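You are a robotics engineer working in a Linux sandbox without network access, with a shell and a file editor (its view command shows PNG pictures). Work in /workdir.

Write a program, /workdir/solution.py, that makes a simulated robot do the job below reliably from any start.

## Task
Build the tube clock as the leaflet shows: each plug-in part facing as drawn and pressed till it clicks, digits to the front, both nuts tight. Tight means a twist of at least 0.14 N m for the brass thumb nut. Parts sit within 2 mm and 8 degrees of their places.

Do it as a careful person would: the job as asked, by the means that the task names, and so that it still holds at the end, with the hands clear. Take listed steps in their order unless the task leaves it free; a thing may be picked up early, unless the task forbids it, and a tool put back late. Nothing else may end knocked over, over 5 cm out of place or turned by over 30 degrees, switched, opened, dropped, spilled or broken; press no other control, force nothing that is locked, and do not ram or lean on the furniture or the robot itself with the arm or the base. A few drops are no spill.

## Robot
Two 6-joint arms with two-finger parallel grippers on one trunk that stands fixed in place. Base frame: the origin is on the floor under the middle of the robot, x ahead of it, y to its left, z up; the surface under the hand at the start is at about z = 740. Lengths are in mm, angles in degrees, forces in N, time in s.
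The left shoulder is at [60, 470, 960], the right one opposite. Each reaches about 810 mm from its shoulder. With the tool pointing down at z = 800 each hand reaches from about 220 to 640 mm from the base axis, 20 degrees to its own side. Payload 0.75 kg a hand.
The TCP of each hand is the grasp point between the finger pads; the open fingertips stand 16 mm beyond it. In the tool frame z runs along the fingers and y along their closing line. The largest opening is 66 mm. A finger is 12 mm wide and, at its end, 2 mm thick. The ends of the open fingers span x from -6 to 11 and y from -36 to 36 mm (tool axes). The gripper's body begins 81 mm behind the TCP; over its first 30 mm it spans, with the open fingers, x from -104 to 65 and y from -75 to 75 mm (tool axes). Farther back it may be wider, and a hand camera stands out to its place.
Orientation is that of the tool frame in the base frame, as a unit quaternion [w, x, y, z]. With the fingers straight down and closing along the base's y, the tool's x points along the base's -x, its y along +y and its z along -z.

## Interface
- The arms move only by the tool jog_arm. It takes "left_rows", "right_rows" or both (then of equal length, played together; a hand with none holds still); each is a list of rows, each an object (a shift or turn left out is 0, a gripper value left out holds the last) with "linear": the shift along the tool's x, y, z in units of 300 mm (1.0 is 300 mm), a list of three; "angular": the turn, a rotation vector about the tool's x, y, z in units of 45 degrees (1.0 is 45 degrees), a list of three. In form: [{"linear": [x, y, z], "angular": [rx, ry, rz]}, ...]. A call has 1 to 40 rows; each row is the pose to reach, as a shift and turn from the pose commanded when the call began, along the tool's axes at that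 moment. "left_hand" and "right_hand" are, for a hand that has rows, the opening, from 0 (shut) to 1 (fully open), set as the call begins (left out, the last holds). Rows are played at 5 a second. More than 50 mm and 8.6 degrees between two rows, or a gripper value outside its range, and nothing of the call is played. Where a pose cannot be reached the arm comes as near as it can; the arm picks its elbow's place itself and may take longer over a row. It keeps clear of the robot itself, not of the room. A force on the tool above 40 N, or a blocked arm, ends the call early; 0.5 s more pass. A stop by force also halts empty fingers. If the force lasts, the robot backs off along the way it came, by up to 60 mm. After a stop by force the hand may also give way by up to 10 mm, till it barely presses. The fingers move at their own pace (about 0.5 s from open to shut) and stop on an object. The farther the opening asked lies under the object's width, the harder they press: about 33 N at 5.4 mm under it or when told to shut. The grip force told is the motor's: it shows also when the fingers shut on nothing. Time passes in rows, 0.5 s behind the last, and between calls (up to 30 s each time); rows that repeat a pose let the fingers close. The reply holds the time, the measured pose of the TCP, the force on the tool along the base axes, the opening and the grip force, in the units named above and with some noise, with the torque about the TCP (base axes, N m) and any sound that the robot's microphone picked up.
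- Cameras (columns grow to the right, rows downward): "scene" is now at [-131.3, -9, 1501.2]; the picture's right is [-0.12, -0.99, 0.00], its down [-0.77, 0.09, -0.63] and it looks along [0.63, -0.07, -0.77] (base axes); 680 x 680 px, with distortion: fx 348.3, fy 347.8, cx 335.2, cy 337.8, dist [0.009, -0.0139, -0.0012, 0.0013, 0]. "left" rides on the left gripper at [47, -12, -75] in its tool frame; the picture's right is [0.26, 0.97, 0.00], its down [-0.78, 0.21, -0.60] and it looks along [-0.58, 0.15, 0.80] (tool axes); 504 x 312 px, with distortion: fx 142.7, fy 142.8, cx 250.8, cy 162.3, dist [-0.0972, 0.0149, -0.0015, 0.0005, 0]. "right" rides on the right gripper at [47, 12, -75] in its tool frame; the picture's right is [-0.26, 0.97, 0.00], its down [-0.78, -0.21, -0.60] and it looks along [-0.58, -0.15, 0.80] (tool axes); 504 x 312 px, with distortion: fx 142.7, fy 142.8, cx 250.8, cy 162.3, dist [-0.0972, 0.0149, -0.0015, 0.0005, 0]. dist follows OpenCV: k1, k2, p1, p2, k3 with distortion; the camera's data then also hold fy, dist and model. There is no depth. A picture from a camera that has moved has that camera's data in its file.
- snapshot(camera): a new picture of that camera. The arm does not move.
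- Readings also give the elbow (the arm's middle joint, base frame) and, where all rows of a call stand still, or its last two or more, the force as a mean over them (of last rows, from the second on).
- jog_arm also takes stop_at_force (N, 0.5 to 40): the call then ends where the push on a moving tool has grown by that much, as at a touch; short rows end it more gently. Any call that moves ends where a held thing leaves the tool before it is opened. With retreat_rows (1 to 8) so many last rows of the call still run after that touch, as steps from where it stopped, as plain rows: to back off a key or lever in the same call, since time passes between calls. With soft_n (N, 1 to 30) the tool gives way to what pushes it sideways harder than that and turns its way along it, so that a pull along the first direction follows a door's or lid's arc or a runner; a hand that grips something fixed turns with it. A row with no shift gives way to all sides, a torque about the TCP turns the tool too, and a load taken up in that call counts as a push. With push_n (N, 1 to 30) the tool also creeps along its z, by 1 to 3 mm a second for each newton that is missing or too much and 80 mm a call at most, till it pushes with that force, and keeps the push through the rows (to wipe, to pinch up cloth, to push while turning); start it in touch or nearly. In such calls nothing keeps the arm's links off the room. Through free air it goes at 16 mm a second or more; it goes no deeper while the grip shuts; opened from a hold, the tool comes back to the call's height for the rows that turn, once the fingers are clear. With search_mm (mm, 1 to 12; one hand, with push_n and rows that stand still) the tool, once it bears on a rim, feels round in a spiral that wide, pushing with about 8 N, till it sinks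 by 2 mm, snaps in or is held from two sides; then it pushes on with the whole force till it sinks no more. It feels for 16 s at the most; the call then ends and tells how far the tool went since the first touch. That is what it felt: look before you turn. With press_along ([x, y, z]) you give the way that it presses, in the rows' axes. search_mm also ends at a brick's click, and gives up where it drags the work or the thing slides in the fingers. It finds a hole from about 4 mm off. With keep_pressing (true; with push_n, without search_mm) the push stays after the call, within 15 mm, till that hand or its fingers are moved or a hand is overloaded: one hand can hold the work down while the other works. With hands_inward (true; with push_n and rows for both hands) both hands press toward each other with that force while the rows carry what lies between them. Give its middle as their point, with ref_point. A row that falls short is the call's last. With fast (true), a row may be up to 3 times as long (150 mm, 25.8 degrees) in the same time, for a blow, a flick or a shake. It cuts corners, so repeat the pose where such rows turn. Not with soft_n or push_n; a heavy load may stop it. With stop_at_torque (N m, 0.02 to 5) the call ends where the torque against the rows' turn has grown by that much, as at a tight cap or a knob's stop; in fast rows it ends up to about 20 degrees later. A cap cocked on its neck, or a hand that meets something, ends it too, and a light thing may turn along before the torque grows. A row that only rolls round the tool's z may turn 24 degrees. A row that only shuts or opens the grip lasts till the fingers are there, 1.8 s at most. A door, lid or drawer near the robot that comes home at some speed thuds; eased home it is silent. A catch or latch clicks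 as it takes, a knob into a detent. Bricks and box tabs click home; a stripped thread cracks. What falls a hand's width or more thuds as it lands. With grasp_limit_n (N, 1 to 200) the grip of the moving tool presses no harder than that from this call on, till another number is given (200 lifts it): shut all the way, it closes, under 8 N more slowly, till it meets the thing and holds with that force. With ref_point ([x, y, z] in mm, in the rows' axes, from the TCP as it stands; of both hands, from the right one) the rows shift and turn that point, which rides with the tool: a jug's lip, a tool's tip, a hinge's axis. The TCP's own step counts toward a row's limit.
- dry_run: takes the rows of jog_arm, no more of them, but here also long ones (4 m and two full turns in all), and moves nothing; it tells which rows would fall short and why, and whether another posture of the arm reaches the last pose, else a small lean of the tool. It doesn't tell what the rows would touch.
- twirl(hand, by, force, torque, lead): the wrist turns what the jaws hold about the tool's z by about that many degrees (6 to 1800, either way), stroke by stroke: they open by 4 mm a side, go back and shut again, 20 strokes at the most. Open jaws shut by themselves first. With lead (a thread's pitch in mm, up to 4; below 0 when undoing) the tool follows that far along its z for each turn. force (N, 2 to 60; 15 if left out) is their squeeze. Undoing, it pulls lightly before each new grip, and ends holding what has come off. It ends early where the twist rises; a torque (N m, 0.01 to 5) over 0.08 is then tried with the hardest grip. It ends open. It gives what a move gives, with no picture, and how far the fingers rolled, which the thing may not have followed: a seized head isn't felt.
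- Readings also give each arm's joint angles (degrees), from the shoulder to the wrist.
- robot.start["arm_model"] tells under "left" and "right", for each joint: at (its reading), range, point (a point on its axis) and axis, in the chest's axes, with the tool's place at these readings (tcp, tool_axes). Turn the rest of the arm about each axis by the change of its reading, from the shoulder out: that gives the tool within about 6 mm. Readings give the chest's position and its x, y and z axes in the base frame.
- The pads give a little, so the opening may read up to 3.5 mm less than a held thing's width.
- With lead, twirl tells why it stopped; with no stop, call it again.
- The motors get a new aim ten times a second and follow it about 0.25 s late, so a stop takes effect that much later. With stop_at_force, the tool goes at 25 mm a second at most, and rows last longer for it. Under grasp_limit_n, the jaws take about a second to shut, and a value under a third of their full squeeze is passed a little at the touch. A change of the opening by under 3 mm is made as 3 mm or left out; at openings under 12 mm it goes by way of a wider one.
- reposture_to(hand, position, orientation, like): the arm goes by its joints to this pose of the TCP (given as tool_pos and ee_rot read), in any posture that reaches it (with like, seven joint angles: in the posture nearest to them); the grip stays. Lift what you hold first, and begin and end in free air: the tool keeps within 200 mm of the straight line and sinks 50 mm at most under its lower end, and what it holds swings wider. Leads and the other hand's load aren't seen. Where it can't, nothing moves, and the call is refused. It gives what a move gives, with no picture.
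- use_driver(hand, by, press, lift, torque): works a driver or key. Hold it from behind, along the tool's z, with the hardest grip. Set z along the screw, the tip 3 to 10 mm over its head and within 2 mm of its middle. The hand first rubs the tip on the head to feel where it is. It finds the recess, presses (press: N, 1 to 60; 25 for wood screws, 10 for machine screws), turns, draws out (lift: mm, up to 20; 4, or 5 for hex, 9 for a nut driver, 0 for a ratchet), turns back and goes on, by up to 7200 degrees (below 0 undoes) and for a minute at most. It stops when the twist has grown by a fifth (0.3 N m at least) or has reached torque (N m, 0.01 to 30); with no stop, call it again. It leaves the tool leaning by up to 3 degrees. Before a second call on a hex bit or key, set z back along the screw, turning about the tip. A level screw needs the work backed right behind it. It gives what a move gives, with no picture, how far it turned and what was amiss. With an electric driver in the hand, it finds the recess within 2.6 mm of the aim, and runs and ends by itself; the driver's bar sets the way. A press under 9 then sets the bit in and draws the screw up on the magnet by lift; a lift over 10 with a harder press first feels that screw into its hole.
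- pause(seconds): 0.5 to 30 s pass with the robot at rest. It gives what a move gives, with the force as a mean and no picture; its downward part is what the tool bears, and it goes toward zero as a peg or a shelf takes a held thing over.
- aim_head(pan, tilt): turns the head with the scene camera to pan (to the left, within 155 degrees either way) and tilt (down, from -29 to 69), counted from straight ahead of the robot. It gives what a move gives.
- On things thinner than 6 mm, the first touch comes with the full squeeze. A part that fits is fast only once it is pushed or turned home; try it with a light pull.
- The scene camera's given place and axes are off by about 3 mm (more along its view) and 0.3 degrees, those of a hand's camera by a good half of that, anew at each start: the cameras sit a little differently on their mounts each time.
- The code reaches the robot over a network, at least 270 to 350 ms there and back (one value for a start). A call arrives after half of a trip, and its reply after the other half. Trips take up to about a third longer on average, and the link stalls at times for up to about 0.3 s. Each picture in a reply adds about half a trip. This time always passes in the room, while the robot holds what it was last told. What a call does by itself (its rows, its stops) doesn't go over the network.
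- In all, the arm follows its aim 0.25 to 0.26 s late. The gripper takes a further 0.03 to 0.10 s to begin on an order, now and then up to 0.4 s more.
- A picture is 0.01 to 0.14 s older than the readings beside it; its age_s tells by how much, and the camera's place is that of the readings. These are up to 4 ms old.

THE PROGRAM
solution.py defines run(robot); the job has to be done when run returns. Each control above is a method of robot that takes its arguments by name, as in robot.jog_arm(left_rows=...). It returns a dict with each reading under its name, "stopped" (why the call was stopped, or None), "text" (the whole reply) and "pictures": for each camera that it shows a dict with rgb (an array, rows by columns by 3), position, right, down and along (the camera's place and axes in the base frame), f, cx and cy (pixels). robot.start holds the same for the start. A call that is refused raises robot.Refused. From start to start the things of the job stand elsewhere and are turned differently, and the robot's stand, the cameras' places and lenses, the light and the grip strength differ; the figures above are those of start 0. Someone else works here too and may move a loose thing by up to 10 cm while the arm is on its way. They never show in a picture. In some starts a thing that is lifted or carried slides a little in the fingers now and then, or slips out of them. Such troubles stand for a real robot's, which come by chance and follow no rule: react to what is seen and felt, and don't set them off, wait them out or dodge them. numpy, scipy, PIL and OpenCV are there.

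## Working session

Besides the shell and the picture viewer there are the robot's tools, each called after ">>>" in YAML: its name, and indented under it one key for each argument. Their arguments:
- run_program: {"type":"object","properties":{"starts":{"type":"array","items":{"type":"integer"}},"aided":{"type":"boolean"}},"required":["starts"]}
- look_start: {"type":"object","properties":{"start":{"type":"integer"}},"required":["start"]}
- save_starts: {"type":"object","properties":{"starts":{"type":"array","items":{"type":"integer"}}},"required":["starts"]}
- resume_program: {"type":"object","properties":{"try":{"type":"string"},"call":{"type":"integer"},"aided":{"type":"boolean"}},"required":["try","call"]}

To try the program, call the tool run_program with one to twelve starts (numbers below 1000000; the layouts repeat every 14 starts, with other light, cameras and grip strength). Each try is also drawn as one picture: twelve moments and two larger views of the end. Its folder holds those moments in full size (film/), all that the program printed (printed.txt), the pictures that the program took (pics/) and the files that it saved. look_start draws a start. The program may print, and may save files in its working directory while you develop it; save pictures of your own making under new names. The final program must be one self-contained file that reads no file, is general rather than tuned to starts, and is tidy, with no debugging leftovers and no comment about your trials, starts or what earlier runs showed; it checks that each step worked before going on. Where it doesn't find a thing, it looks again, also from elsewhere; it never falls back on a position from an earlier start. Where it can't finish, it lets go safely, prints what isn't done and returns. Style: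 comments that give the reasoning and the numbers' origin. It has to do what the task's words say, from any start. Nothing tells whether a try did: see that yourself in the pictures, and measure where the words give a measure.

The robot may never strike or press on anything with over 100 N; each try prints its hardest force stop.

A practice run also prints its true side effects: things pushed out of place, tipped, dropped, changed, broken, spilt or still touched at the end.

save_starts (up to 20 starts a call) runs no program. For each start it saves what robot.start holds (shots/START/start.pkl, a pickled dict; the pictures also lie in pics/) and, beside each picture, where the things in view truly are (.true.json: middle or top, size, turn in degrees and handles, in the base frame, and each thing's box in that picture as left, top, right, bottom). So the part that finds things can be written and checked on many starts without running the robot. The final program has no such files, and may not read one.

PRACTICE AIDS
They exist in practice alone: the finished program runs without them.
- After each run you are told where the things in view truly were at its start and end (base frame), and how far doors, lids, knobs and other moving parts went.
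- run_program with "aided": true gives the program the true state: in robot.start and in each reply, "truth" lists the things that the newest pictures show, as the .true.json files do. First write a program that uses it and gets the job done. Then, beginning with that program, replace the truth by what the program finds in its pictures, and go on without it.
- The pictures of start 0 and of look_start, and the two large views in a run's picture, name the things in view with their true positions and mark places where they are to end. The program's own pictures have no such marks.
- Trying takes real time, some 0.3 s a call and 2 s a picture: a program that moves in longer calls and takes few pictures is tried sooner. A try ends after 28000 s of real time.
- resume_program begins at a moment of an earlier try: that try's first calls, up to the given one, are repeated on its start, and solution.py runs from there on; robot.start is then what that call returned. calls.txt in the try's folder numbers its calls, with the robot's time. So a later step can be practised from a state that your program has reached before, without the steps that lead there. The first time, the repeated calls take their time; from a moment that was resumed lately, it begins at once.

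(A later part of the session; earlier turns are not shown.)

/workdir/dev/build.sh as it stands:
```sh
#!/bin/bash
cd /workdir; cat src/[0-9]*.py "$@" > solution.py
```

>>> run_program:
  starts: [2,5]
  aided: true

```text
start 2: the program ran to its end; ended at 9 s after 3 calls; force stops 0; side effects: none; picture: runs/040_start2/film.png
truly, at the start (base frame, mm): clock base middle [379.0, 91.0, 764.0], turned 174.0 degrees; gold cover plate middle [632.0, 31.0, 753.0], turned -77.0 degrees; black sleeve middle [499.0, -94.0, 749.0], turned 99.0 degrees; controller chip middle [476.0, -176.0, 744.0], turned 81.0 degrees; red power module middle [540.0, -108.0, 748.0], turned 18.0 degrees; blue timer module middle [285.0, -76.0, 746.0], turned -132.0 degrees; brass thumb nut middle [530.0, -187.0, 746.0], turned 118.0 degrees; brass thumb nut middle [618.0, -185.0, 746.0], turned -106.0 degrees; digit tube middle [526.0, 293.0, 778.0], turned -45.0 degrees; digit tube middle [554.0, 256.0, 778.0], turned -67.0 degrees; digit tube middle [581.0, 219.0, 778.0], turned -28.0 degrees; digit tube middle [568.0, 324.0, 778.0], turned -58.0 degrees; digit tube middle [595.0, 287.0, 778.0], turned -41.0 degrees; digit tube middle [623.0, 250.0, 778.0], turned -81.0 degrees; tube rack middle [574.0, 271.0, 748.0], turned -53.0 degrees; cover rest middle [632.0, 31.0, 746.0], turned -79.0 degrees
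truly, at the end (base frame, mm): clock base middle [379.0, 91.0, 764.0], turned 174.0 degrees; gold cover plate middle [632.0, 31.0, 753.0], turned -77.0 degrees; black sleeve middle [499.0, -94.0, 749.0], turned 99.0 degrees; black sleeve middle [668.0, -220.0, 749.0], turned 145.0 degrees; controller chip middle [476.0, -176.0, 744.0], turned 81.0 degrees; red power module middle [540.0, -108.0, 748.0], turned 18.0 degrees; blue timer module middle [285.0, -76.0, 746.0], turned -132.0 degrees; round buzzer middle [716.0, -215.0, 746.0], turned -32.0 degrees; brass thumb nut middle [530.0, -187.0, 746.0], turned 118.0 degrees; brass thumb nut middle [618.0, -185.0, 746.0], turned -106.0 degrees; digit tube middle [526.0, 293.0, 778.0], turned -45.0 degrees; digit tube middle [554.0, 256.0, 778.0], turned -67.0 degrees; digit tube middle [581.0, 219.0, 778.0], turned -28.0 degrees; digit tube middle [568.0, 324.0, 778.0], turned -58.0 degrees; digit tube middle [595.0, 287.0, 778.0], turned -41.0 degrees; digit tube middle [623.0, 250.0, 778.0], turned -81.0 degrees
FAILED

start 5: the program ran to its end; ended at 9 s after 3 calls; force stops 0; side effects: none; picture: runs/040_start5/film.png
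truly, at the start (base frame, mm): clock base middle [381.0, -23.0, 764.0], turned -128.0 degrees; gold cover plate middle [590.0, -56.0, 753.0], turned -125.0 degrees; black sleeve middle [598.0, -292.0, 749.0], turned 41.0 degrees; black sleeve middle [364.0, -167.0, 749.0], turned 25.0 degrees; controller chip middle [604.0, -338.0, 744.0], turned -71.0 degrees; red power module middle [291.0, -180.0, 748.0], turned -41.0 degrees; blue timer module middle [423.0, -166.0, 746.0], turned 158.0 degrees; round buzzer middle [415.0, -336.0, 746.0], turned 66.0 degrees; brass thumb nut middle [512.0, -304.0, 746.0], turned -75.0 degrees; brass thumb nut middle [554.0, -211.0, 746.0], turned -55.0 degrees; digit tube middle [548.0, 200.0, 778.0], turned -71.0 degrees; digit tube middle [557.0, 155.0, 778.0], turned -93.0 degrees; digit tube middle [566.0, 110.0, 778.0], turned -54.0 degrees; digit tube middle [599.0, 210.0, 778.0], turned -84.0 degrees; digit tube middle [608.0, 165.0, 778.0], turned -67.0 degrees; digit tube middle [617.0, 120.0, 778.0], turned -107.0 degrees
truly, at the end (base frame, mm): clock base middle [381.0, -23.0, 764.0], turned -128.0 degrees; gold cover plate middle [590.0, -56.0, 753.0], turned -125.0 degrees; black sleeve middle [598.0, -292.0, 749.0], turned 41.0 degrees; black sleeve middle [364.0, -167.0, 749.0], turned 25.0 degrees; controller chip middle [604.0, -338.0, 744.0], turned -71.0 degrees; red power module middle [291.0, -180.0, 748.0], turned -41.0 degrees; blue timer module middle [423.0, -166.0, 746.0], turned 158.0 degrees; round buzzer middle [415.0, -336.0, 746.0], turned 66.0 degrees; brass thumb nut middle [512.0, -304.0, 746.0], turned -75.0 degrees; brass thumb nut middle [554.0, -211.0, 746.0], turned -55.0 degrees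; digit tube middle [548.0, 200.0, 778.0], turned -71.0 degrees; digit tube middle [557.0, 155.0, 778.0], turned -93.0 degrees; digit tube middle [566.0, 110.0, 778.0], turned -54.0 degrees; digit tube middle [599.0, 210.0, 778.0], turned -84.0 degrees; digit tube middle [608.0, 165.0, 778.0], turned -67.0 degrees; digit tube middle [617.0, 120.0, 778.0], turned -107.0 degrees
FAILED
```

```bash
cd /workdir && cat runs/040_start2/out.txt | cut -c1-400
```

```text
  File "solution.py", line 2352, in main   File "solution.py", line 2209, in finish   File "solution.py", line 2178, in build   File "solution.py", line 2281, in <lambda>   File "solution.py", line 2281, in <genexpr> TypeError: 'module' object is not callable
```

```bash
cd /workdir && sed -i 's/_v(t)/_vv(t)/g' dev/g.py && dev/build.sh dev/g.py && python -c "import solution" && rm -f out.txt
```

```text
(no output)
```

>>> run_program:
  starts: [2,5]
  aided: true

```text
start 2: the program ran to its end; ended at 2573 s after 1101 calls; force stops 0; side effects: none; picture: runs/041_start2/film.png
truly, at the start (base frame, mm): clock base middle [379.0, 91.0, 764.0], turned 174.0 degrees; gold cover plate middle [632.0, 31.0, 753.0], turned -77.0 degrees; black sleeve middle [499.0, -94.0, 749.0], turned 99.0 degrees; controller chip middle [476.0, -176.0, 744.0], turned 81.0 degrees; red power module middle [540.0, -108.0, 748.0], turned 18.0 degrees; blue timer module middle [285.0, -76.0, 746.0], turned -132.0 degrees; brass thumb nut middle [530.0, -187.0, 746.0], turned 118.0 degrees; brass thumb nut middle [618.0, -185.0, 746.0], turned -106.0 degrees; digit tube middle [526.0, 293.0, 778.0], turned -45.0 degrees; digit tube middle [554.0, 256.0, 778.0], turned -67.0 degrees; digit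 tube middle [581.0, 219.0, 778.0], turned -28.0 degrees; digit tube middle [568.0, 324.0, 778.0], turned -58.0 degrees; digit tube middle [595.0, 287.0, 778.0], turned -41.0 degrees; digit tube middle [623.0, 250.0, 778.0], turned -81.0 degrees; tube rack middle [574.0, 271.0, 748.0], turned -53.0 degrees; cover rest middle [632.0, 31.0, 746.0], turned -79.0 degrees
truly, at the end (base frame, mm): clock base middle [301.0, -28.0, 764.0], turned -93.0 degrees; gold cover plate middle [300.0, -28.0, 778.0], turned -93.0 degrees; black sleeve middle [300.0, -125.0, 767.0], turned 159.0 degrees; brass thumb nut middle [300.0, -125.0, 786.0], turned 119.0 degrees; brass thumb nut middle [309.0, 69.0, 786.0], turned -92.0 degrees; digit tube middle [289.0, 21.0, 791.0], turned -92.0 degrees; digit tube middle [290.0, 47.0, 791.0], turned -90.0 degrees; digit tube middle [286.0, -40.0, 791.0], turned -91.0 degrees; digit tube middle [287.0, -14.0, 791.0], turned -89.0 degrees; digit tube middle [284.0, -75.0, 791.0], turned -91.0 degrees; digit tube middle [283.0, -101.0, 791.0], turned -91.0 degrees; key switch middle [483.0, -455.0, 748.0], turned -86.0 degrees; key switch middle [483.0, -403.0, 748.0], turned -97.0 degrees; key switch middle [483.0, -351.0, 748.0], turned -81.0 degrees; key switch middle [545.0, -455.0, 748.0], turned -93.0 degrees; key switch middle [545.0, -403.0, 748.0], turned -84.0 degrees
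chip: in place
red module: in place
blue module: in place
buzzer: in place
sleeve: in place
sleeve: in place
plate: in place
nut: in place
nut: in place
nut: tight at 0.17 N m
nut: tight at 0.21 N m
tube: in place
tube: in place
tube: in place
tube: in place
tube: in place
tube: in place
The clock is built.

start 5: the program ran to its end; ended at 2480 s after 1028 calls; force stops 0; side effects: none; picture: runs/041_start5/film.png
truly, at the start (base frame, mm): clock base middle [381.0, -23.0, 764.0], turned -128.0 degrees; gold cover plate middle [590.0, -56.0, 753.0], turned -125.0 degrees; black sleeve middle [598.0, -292.0, 749.0], turned 41.0 degrees; black sleeve middle [364.0, -167.0, 749.0], turned 25.0 degrees; controller chip middle [604.0, -338.0, 744.0], turned -71.0 degrees; red power module middle [291.0, -180.0, 748.0], turned -41.0 degrees; blue timer module middle [423.0, -166.0, 746.0], turned 158.0 degrees; round buzzer middle [415.0, -336.0, 746.0], turned 66.0 degrees; brass thumb nut middle [512.0, -304.0, 746.0], turned -75.0 degrees; brass thumb nut middle [554.0, -211.0, 746.0], turned -55.0 degrees; digit tube middle [548.0, 200.0, 778.0], turned -71.0 degrees; digit tube middle [557.0, 155.0, 778.0], turned -93.0 degrees; digit tube middle [566.0, 110.0, 778.0], turned -54.0 degrees; digit tube middle [599.0, 210.0, 778.0], turned -84.0 degrees; digit tube middle [608.0, 165.0, 778.0], turned -67.0 degrees; digit tube middle [617.0, 120.0, 778.0], turned -107.0 degrees
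truly, at the end (base frame, mm): clock base middle [296.0, -18.0, 764.0], turned -99.0 degrees; gold cover plate middle [296.0, -18.0, 778.0], turned -99.0 degrees; black sleeve middle [285.0, -114.0, 767.0], turned 47.0 degrees; brass thumb nut middle [284.0, -115.0, 786.0], turned -72.0 degrees; brass thumb nut middle [316.0, 77.0, 786.0], turned -51.0 degrees; digit tube middle [294.0, 57.0, 791.0], turned -97.0 degrees; digit tube middle [290.0, 31.0, 791.0], turned -99.0 degrees; digit tube middle [270.0, -89.0, 791.0], turned -97.0 degrees; digit tube middle [274.0, -63.0, 791.0], turned -99.0 degrees; digit tube middle [280.0, -29.0, 791.0], turned -99.0 degrees; digit tube middle [284.0, -3.0, 791.0], turned -101.0 degrees; key switch middle [483.0, -451.0, 748.0], turned -81.0 degrees; key switch middle [483.0, -503.0, 748.0], turned -97.0 degrees; key switch middle [545.0, -451.0, 748.0], turned -100.0 degrees; green solder spool middle [542.0, 390.0, 754.0], turned -75.0 degrees; key switch middle [545.0, -503.0, 748.0], turned -84.0 degrees
chip: in place
red module: in place
blue module: in place
buzzer: in place
sleeve: in place
sleeve: in place
plate: in place
nut: in place
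nut: in place
nut: tight at 0.25 N m
nut: tight at 0.28 N m
tube: in place
tube: in place
tube: in place
tube: in place
tube: in place
tube: in place
The clock is built.
```

```bash
cd /workdir && cat runs/041_start2/out.txt | cut -c1-150 | grep -v -E '^   (loose|table)' | head -230
```

```text
survey #0 base err [3.1 5.4 0.0] 0.3 plat [2.6 4.4 0.0] -0.2|slee [1.3 5.5 0.0]|slee [3.3 4.6 0.0]|nut [1.3 4.4 0.0]|nut [0.5 5.2 0.0]|blue [3.5 5.8 -
learn left 7 blur 0.55 mount [1.3 -1.2 -2.0] off [0.0 -0.0 0.3 1.2 -0.3 0.6] stand [0.1 0.3 0.0] err [2.8 4.7 0.0] 0.5
== place_base call 18
  plan blue module [288.2 -70.8] -120.0 left lean 15 roll 0 w 20 to [340.0 175.0] leeway 13.44 14.95
   gripped #10 0.93 moved [0.4 -0.4 -0.1 -0.1] tip 1.85 err [4.5 4.8 -1.1] -0.8
  took blue module open 19.3 grip 23.1 call 38
  plan base [381.8 95.7] 174.45 left lean -0 roll -0 w 19 to [300.0 -20.0] leeway 27.77 16.87
   gripped #13 0.82 moved [-0.1 -0.2 -0.0 0.0] tip 19.41 err [2.1 5.4 0.0] 0.4
  took base open 17.2 grip 22.4 call 59
   held #14 0.83 moved [0.3 -0.0 -0.2 -0.0 0.5 -0.0] err [2.6 4.5 -0.0] 0.2 tilt 1
survey #15 base err [2.5 5.0 0.0] -0.1 plat [2.4 3.8 0.0] -0.2|slee [1.1 4.8 0.0]|blue [3.3 4.2 -0.5] -1.0|slee [3.0 3.9 0.0]|nut [1.0 3.7 0.0]|nut [0
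learn left 10 blur 0.55 mount [1.3 -1.2 -2.0] off [-0.1 0.1 0.1 1.2 -0.2 0.5] stand [-0.1 1.0 0.0] err [3.2 4.1 0.0] 0.1
learn right 7 blur 0.55 mount [1.3 -0.3 1.3] off [-0.2 -0.2 0.5 0.5 -0.4 -1.5] stand [1.5 2.1 0.0] err [1.4 2.6 0.0] -0.0
== chip call 94
  plan chip [474.3 -173.2] 90.0 right lean -0 roll -0 w 16 to [315.5 32.5] leeway 21.93 11.87
   gripped #28 0.77 moved [-0.6 -0.1 0.0 0.5] tip 3.26 err [1.0 1.7 -0.4] -0.3
  took chip open 14.5 grip 22.7 call 109
   held #29 0.82 err [0.9 2.8 0.0] -0.2 tilt 1
   held #30 0.78 err [0.6 3.2 -0.5] -0.8 tilt 1
  land [0.0 0.0] 1 calls depth 0.24 at [0.6 0.5]
  land [0.0 0.0] 5 calls depth 2.38 at [0.8 -0.2]
   press 4.0 F [1.0 3.8 7.6] moved [0.2 0.3 -0.1] z 18.5
   press 10.0 F [0.2 0.9 15.2] moved [0.0 0.1 -0.2] z 18.3
   press 8.0 F [-1.1 -1.0 10.9] moved [0.1 0.0 -0.2] None
   HEARD snap 133
   press 15.0 F [0.5 0.0 16.3] moved [-0.3 -0.3 -1.0] None
>> chip: in place call 135 cpu 93
== red module call 135
  plan red module [542.9 -107.1] 20.0 right lean 15 roll -0 w 18 to [315.1 -20.4] leeway 12.0 12.8
   gripped #34 0.9 moved [-1.7 -0.4 0.4 -0.1] tip 4.17 err [1.3 2.7 -0.3] -0.5
  took red module open 17.2 grip 22.6 call 150
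   held #35 0.75 err [1.4 1.9 -0.7] 0.1 tilt 1
   held #36 0.79 err [1.1 1.7 -0.6] -0.1 tilt 1
  land [0.0 0.0] 1 calls depth 0.08 at [0.2 -0.1]
  land [0.0 0.0] 5 calls depth 1.72 at [1.3 -0.4]
   press 4.0 F [0.6 1.2 0.3] moved [-0.0 -0.0 -0.2] z 19.1
   press 10.0 F [0.4 -0.9 10.4] moved [0.0 0.5 -0.8] z 18.4
   press 8.0 F [1.7 3.5 11.6] moved [0.5 0.6 -0.3] None
   HEARD snap 175
   press 15.0 F [-0.1 -2.8 18.3] moved [-0.3 -0.5 -0.9] None
>> red module: in place call 177 cpu 97
== blue module call 177
  plan blue module [341.2 170.7] -120.0 left lean 10 roll -0 w 18 to [315.1 -62.9] leeway 33.72 12.54
   gripped #40 0.92 moved [-0.1 -0.3 0.0 -0.1] tip 3.31 err [0.4 2.4 -0.1] -0.0
  took blue module open 17.2 grip 23.1 call 193
   held #41 0.76 err [1.2 1.7 -0.8] 0.2
   held #42 0.68 err [1.7 2.4 -1.1] 0.2
  land [0.0 0.0] 4 calls depth 0.06 at [0.1 0.9]
  land [0.0 0.0] 5 calls depth 2.07 at [-0.2 -0.1]
   press 4.0 F [-2.4 3.1 2.3] moved [-0.3 0.4 0.0] z 18.9
   press 10.0 F [2.3 -5.8 13.0] moved [0.0 -0.1 -0.4] z 18.5
   press 8.0 F [-0.3 1.0 10.3] moved [-0.2 1.0 -0.8] None
   press 15.0 F [-1.0 0.9 18.5] moved [0.0 0.0 -0.1] None
   press 21.0 F [-0.8 0.9 23.6] moved [-0.0 0.1 0.0] None
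   HEARD snap 223
   press 28.0 F [0.9 -2.8 26.4] moved [0.0 0.4 -1.0] None
>> blue module: in place call 225 cpu 103
== buzzer call 225
  plan buzzer [717.0 -213.2] 0.0 none
  plan buzzer [717.0 -213.2] 0.0 right lean 40 roll 0 w 12 to [515.0 -250.0] leeway 2.28 26.27
   gripped #46 0.96 moved [-0.6 -0.4 0.5 0.0] tip 2.72 err [1.2 2.8 0.3]
  took buzzer open 10.6 grip 22.7 call 246
  plan buzzer [517.8 -247.4] -29.85 right lean -0 roll -0 w 12 to [315.1 -92.4] leeway 21.46 32.05
   gripped #49 0.94 moved [0.8 -0.3 0.0 -0.0] tip 4.99 err [1.3 2.4 -0.2]
  took buzzer open 10.8 grip 23.3 call 269
   held #50 0.85 err [1.1 3.0 -0.6]
   held #51 0.94 err [1.2 2.6 -0.5]
  land [0.0 0.0] 1 calls depth 1.2 at [-0.9 -0.9]
  land [0.0 0.0] 6 calls depth 1.92 at [-0.3 0.0]
   press 4.0 F [0.7 0.7 3.6] moved [0.0 -0.1 0.0] z 19.1
   press 10.0 F [1.4 0.9 14.0] moved [0.1 0.0 -0.3] z 18.8
   press 8.0 F [0.1 -0.3 8.4] moved [-0.6 -0.4 -0.2] None
   HEARD snap 294
   press 15.0 F [2.6 3.3 16.5] moved [0.2 0.1 -1.0] None
>> buzzer: in place call 296 cpu 109
== sleeve call 296
  plan sleeve [499.0 -91.6] 0.0 right lean 10 roll -0 w 14 to [301.5 75.3] leeway 14.98 12.8
   gripped #55 0.95 moved [1.5 -0.1 -0.2 -0.0] tip 8.31 err [1.0 2.0 -0.1]
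  took sleeve open 12.9 grip 22.6 call 310
   held #56 0.97 err [0.5 2.8 0.5] tilt 1
   held #57 0.94 err [1.1 2.5 0.1] tilt 1
  land [0.0 0.0] 5 calls depth 0.72 at [1.0 -0.3]
  land [0.0 0.0] 4 calls depth 3.92 at [-0.9 -1.4]
  lower 6.5 depth 9.22 F [-1.0 -1.1 -0.8]
   held #58 0.93 err [0.7 2.4 -0.2] tilt 1
  lower 31.0 depth 30.74 F [-1.3 -3.4 -0.7]
>> sleeve: in place call 334 cpu 113
== sleeve call 334
  plan sleeve [670.0 -218.6] 0.0 right lean 25 roll -0 w 14 to [300.8 -120.0] leeway 4.15 21.5
   gripped #61 0.98 moved [0.2 -0.2 -0.1 -0.0] tip 7.31 err [1.9 2.3 -1.0]
  took sleeve open 12.7 grip 23.6 call 348
   held #62 0.98 err [1.3 1.7 -0.8] tilt 1
   held #63 0.95 err [0.9 2.7 -0.9] tilt 1
  land [0.0 0.0] 4 calls depth 3.08 at [-0.1 0.1]
  lower 6.5 depth 7.42 F [0.3 0.6 -0.3]
   held #64 0.93 err [0.6 1.9 -1.3]
  lower 31.0 depth 31.92 F [1.4 0.7 -0.5]
>> sleeve: in place call 367 cpu 116
== plate call 367
  plan plate [633.3 32.4] -77.2 left lean 34 roll 10 w 14 to [296.6 -20.4] leeway 0.16 28.61
   gripped #67 0.4 moved [0.0 0.0 0.0 0.0] tip -3.9 err [3.9 5.1 -0.6] 7.0
  took plate open 12.9 grip 23.0 call 382
   held #68 0.89 moved [2.2 -2.5 -1.3 3.0 0.5 5.2] err [1.2 2.2 -0.5] 0.3
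   held #69 0.86 moved [0.2 0.1 -0.2 0.1 0.2 0.0] err [0.5 2.2 -1.0] 0.7 tilt 1
  land [0.0 0.0] 2 calls depth 2.82 at [-0.9 0.0 -0.9 -0.1]
  lower 6.5 depth 7.65 F [-1.0 -2.1 -1.2]
   held #70 0.76 moved [0.1 0.3 -0.1 -0.4 0.4 -0.2] err [0.8 2.8 -1.6] 0.0 tilt 1
  lower 12.5 depth 11.96 F [-0.4 -0.6 -1.7]
  mounted #71 plate 0.87 [-0.3 -0.1 -0.4 -0.4 0.3 0.3] true err [0.2 2.3 -0.7] -0.9
>> plate: in place call 397 cpu 127
== nut call 397
  plan nut [529.2 -184.9] 0.0 right lean -0 roll -0 w 21.0 to [300.4 -117.7] leeway 13.55 38.57
   gripped #74 0.86 moved [-0.9 -0.2 0.0 -0.0] tip 3.6 err [1.5 2.3 0.4] tilt 2
  took nut open 19.6 grip 23.0 call 413
   held #75 0.84 err [1.1 2.1 0.7] tilt 3
   held #76 0.76 err [1.0 2.3 0.4] tilt 2
  land [0.0 0.0] 2 calls depth 4.26 at [-1.3 0.4]
  lower 4.7 depth 4.26 F [-1.1 -1.2 2.0]
   held #77 0.89 err [1.1 2.6 0.2] tilt 1
  lower 4.7 depth 4.54 F [-1.1 -1.2 2.0]
>> nut: in place call 425 cpu 151
   call 500 stopped in row 12 (right hand): the torque grew by the amount asked; the commanded pose is 
  down 78 calls [(779.0, 142.0), (740.0, -106.0)]
== nut call 503
  plan nut [618.0 -183.7] 0.0 right lean 25 roll 0 w 21.0 to [303.0 71.0] leeway 13.57 24.17
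   gripped #88 0.92 moved [0.7 -0.2 -0.3 0.0] tip 2.51 err [1.5 2.7 0.1]
  took nut open 19.1 grip 23.2 call 522
   held #89 0.64 moved [-0.6 -0.2 -1.1 0.1 -2.9 -0.1] err [2.0 2.6 1.2] tilt 1
   held #90 0.63 moved [0.6 0.2 1.1 -0.1 2.9 0.1] err [0.9 3.2 -0.1] tilt 3
  land [0.0 0.0] 8 calls depth 1.95 at [1.2 -0.0]
  lower 4.7 depth 2.15 F [-0.8 -1.8 2.3]
   held #91 0.7 moved [-0.7 -0.4 -0.3 0.1 -1.9 -0.2] err [1.7 2.9 0.7]
  land [0.0 0.0] 6 calls depth 4.3 at [-0.3 -0.4]
  lower 4.7 depth 4.3 F [-1.4 -2.0 3.0]
   held #92 0.77 moved [0.7 0.4 0.3 -0.1 1.9 0.2] err [1.3 2.5 0.3]
  lower 4.7 depth 4.97 F [-1.4 -2.0 3.0]
>> nut: in place call 548 cpu 174
   call 627 stopped in row 9 (left hand): the torque grew by the amount asked; the commanded pose is n 
  down 82 calls [(779.0, 142.0), (779.0, -68.0)]
== tighten call 630
  helper 19.6 [(779.0, 142.0), (780.0, -67.0)] [-92.0]
   T 0.09 0.12 0.17 0.18 0.15 0.05 0.07 0.05 0.09 0.15 0.15 0.13 0.10 0.02 0.08 0.18
>> nut: tight at 0.17 N m call 668 cpu 188
== tighten call 668
  helper 19.6 [(779.0, 119.0), (779.0, -68.0)] [-92.0]
   T 0.06 0.04 0.11 0.14 0.11 0.20 0.21 0.21 0.18 0.12 0.12 0.09 0.13 0.22 0.16 0.19
>> nut: tight at 0.21 N m call 710 cpu 191
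== tube call 710
  face #107 3 views 0.89 err [0.1 1.8 0.1] -0.7
  plan tube [526.1 294.8] -45.72 left lean -0 roll -0 w 19.0 to [285.3 31.4] leeway 28.05 30.15
   gripped #110 0.76 moved [-0.6 0.5 -0.0 0.2] tip 44.42 err [0.7 2.1 0.1] -0.9 tilt 1
  took tube open 17.7 grip 23.2 call 735
   held #111 0.79 err [1.3 2.5 -0.4] -0.5 tilt 1
   held #112 0.74 err [1.1 2.6 -0.6] -0.6 tilt 1
  land [0.0 0.0] 2 calls depth 3.3 at [-1.7 -0.5]
  lower 6.5 depth 6.9 F [0.6 -0.9 -1.3]
   held #113 0.81 moved [3.6 -1.3 0.0 0.7 3.9 -0.1] err [-0.1 3.7 -0.7] -0.5 tilt 1
  lower 18.5 depth 14.08 F [-0.1 3.0 6.8]
   press 8.0 F [0.3 -1.0 12.6] moved [0.1 0.2 -0.1] z 25.3
  land [0.0 0.0] 1 calls depth -1.24 at [0.6 0.1]
   press 8.0 F [1.0 -1.1 13.3] moved [0.0 0.2 -0.0] z 25.2
   held #114 0.76 moved [0.7 0.4 -0.8 -0.2 0.5 -0.2] err [0.3 4.4 0.1] -0.3 tilt 4
  land [0.7 0.0] 4 calls depth -1.31 at [0.0 0.8]
   press 8.0 F [-0.4 -2.1 13.0] moved [0.1 -0.2 -0.1] z 25.2
  land [-0.7 0.0] 3 calls depth -1.31 at [1.1 0.3]
   press 8.0 F [0.7 -1.6 11.6] moved [0.1 0.1 0.0] z 25.3
   held #115 0.64 moved [-4.3 1.0 0.7 -0.5 -4.3 0.3] err [1.5 2.8 -0.4] -0.7 tilt 4
  land [0.0 0.7] 10 calls depth 4.4 at [-0.7 -1.2]
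   press 8.0 F [-0.2 -0.1 11.3] moved [0.2 -0.0 -0.5] z 19.1
   HEARD snap 773
   press 16.0 F [0.5 -0.6 17.8] moved [0.3 0.1 -1.1] z 18.0
>> tube: in place call 777 cpu 201
== tube call 777
  face #118 3 views 0.9 err [-0.6 1.9 0.2] 0.1
  plan tube [553.4 257.9] -66.93 left lean -0 roll -0 w 19.0 to [287.9 56.9] leeway 20.55 33.79
   gripped #121 0.77 moved [0.0 0.0 -0.0 2.6] tip 44.94 err [1.0 2.8 0.2] -2.5
  took tube open 17.5 grip 23.6 call 800
   held #122 0.74 err [1.3 2.7 -0.1] -1.7
   held #123 0.59 err [1.2 2.5 -0.5] -2.5
  land [0.0 0.0] 3 calls depth 3.36 at [-1.2 -0.1]
  lower 6.5 depth 7.78 F [1.2 -0.8 -0.6]
   held #124 0.79 moved [3.8 -1.1 -0.8 0.6 3.7 -0.2] err [0.1 4.3 0.5] -2.4
  lower 18.5 depth 13.54 F [-1.4 2.2 7.7]
   press 8.0 F [-1.1 -1.0 12.9] moved [0.1 0.2 -0.1] z 25.9
  land [0.0 0.0] 1 calls depth -1.83 at [0.8 0.8]
   press 8.0 F [-0.8 -0.8 13.6] moved [-0.0 0.1 0.1] z 25.9
   held #125 0.66 moved [2.0 -0.5 0.2 0.3 2.4 -0.1] err [0.5 4.4 -0.2] -1.7 tilt 3
  land [0.7 0.0] 3 calls depth -2.51 at [1.0 0.9]
   press 8.0 F [0.4 -2.0 13.8] moved [-0.0 0.0 -0.1] z 26.4
  land [-0.7 0.0] 3 calls depth -2.26 at [2.0 1.0]
   press 8.0 F [0.1 -1.3 13.9] moved [-0.1 -0.0 -0.0] z 26.2
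   held #126 0.7 moved [0.5 0.4 0.4 -0.2 1.3 0.2] err [0.9 3.4 -0.9] -2.8 tilt 3
  land [0.0 0.7] 5 calls depth -1.34 at [0.7 0.6]
   press 8.0 F [0.3 -1.8 11.6] moved [0.0 0.0 -0.0] z 25.3
  land [0.0 -0.7] 15 calls depth -0.99 at [0.8 1.0]
   press 8.0 F [-0.7 1.2 9.9] moved [0.1 -0.0 0.0] z 25.0
   held #127 0.8 moved [1.0 -0.4 -0.7 0.2 -0.0 -0.2] err [-0.1 4.4 0.1] -2.6 tilt 4
  land [0.0 0.0] 5 calls depth -1.58 at [1.5 1.0]
   press 8.0 F [0.4 -0.1 13.0] moved [-0.1 0.2 0.0] z 25.6
  land [1.4 0.0] 4 calls depth -1.52 at [0.8 0.6]
   press 8.0 F [1.2 0.2 12.5] moved [0.1 -0.1 0.0] z 25.5
   held #128 0.75 moved [-1.1 0.6 2.2 -0.3 0.3 0.2] err [0.4 2.7 -1.8] -2.3 tilt 4
   base #128 0.71 0.46 moved [1.2 -2.9 0.3 -0.2] err [1.2 3.1 -1.7] -0.4
  land [-1.4 0.0] 16 calls depth 1.73 at [-0.0 -0.5]
   press 8.0 F [1.6 -3.5 7.8] moved [-1.2 0.3 -4.3] z 18.0
   HEARD snap 881
   press 16.0 F [0.9 -2.0 17.5] moved [0.1 -0.1 -1.1] z 16.9
>> tube: in place call 885 cpu 216
== tube call 885
  face #131 3 views 0.92 err [-0.5 1.5 0.5] -0.5
  plan tube [567.5 325.5] -58.54 left lean -0 roll -0 w 19.0 to [288.1 -8.8] leeway 22.5 23.0
   gripped #134 0.82 moved [0.3 0.1 0.0 3.8] tip 45.25 err [-0.3 2.6 0.5] -4.3 tilt 1
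  took tube open 17.7 grip 22.7 call 908
   held #135 0.67 err [1.2 2.8 -0.3] -3.6 tilt 1
   held #136 0.63 err [0.8 3.7 -0.3] -4.2 tilt 1
  land [0.0 0.0] 2 calls depth 2.95 at [0.0 -0.5]
  lower 6.5 depth 8.62 F [1.9 -3.2 -1.4]
   held #137 0.71 err [1.5 2.7 -0.3] -4.3 tilt 1
  lower 18.5 depth 19.27 F [1.4 -2.7 -0.2]
   press 8.0 F [0.6 -1.3 10.9] moved [-0.5 0.5 -1.0] z 19.2
   HEARD snap 922
   press 16.0 F [-0.1 0.6 18.2] moved [0.5 0.1 -1.1] z 18.1
>> tube: in place call 926 cpu 224
== tube call 926
  face #140 3 views 0.9 err [-0.0 2.2 -0.6] -0.5
  plan tube [581.0 221.2] -28.48 left lean 5 roll 0 w 19.0 to [286.7 -35.7] leeway 14.8 21.47
   gripped #143 0.75 moved [-0.1 0.3 -0.0 1.6] tip 45.15 err [1.0 2.7 -0.5] -2.1 tilt 1
  took tube open 17.5 grip 22.9 call 949
   held #144 0.77 err [1.4 1.3 -0.2] -1.6 tilt 1
   held #145 0.71 err [1.5 2.2 -0.9] -1.5 tilt 1
```

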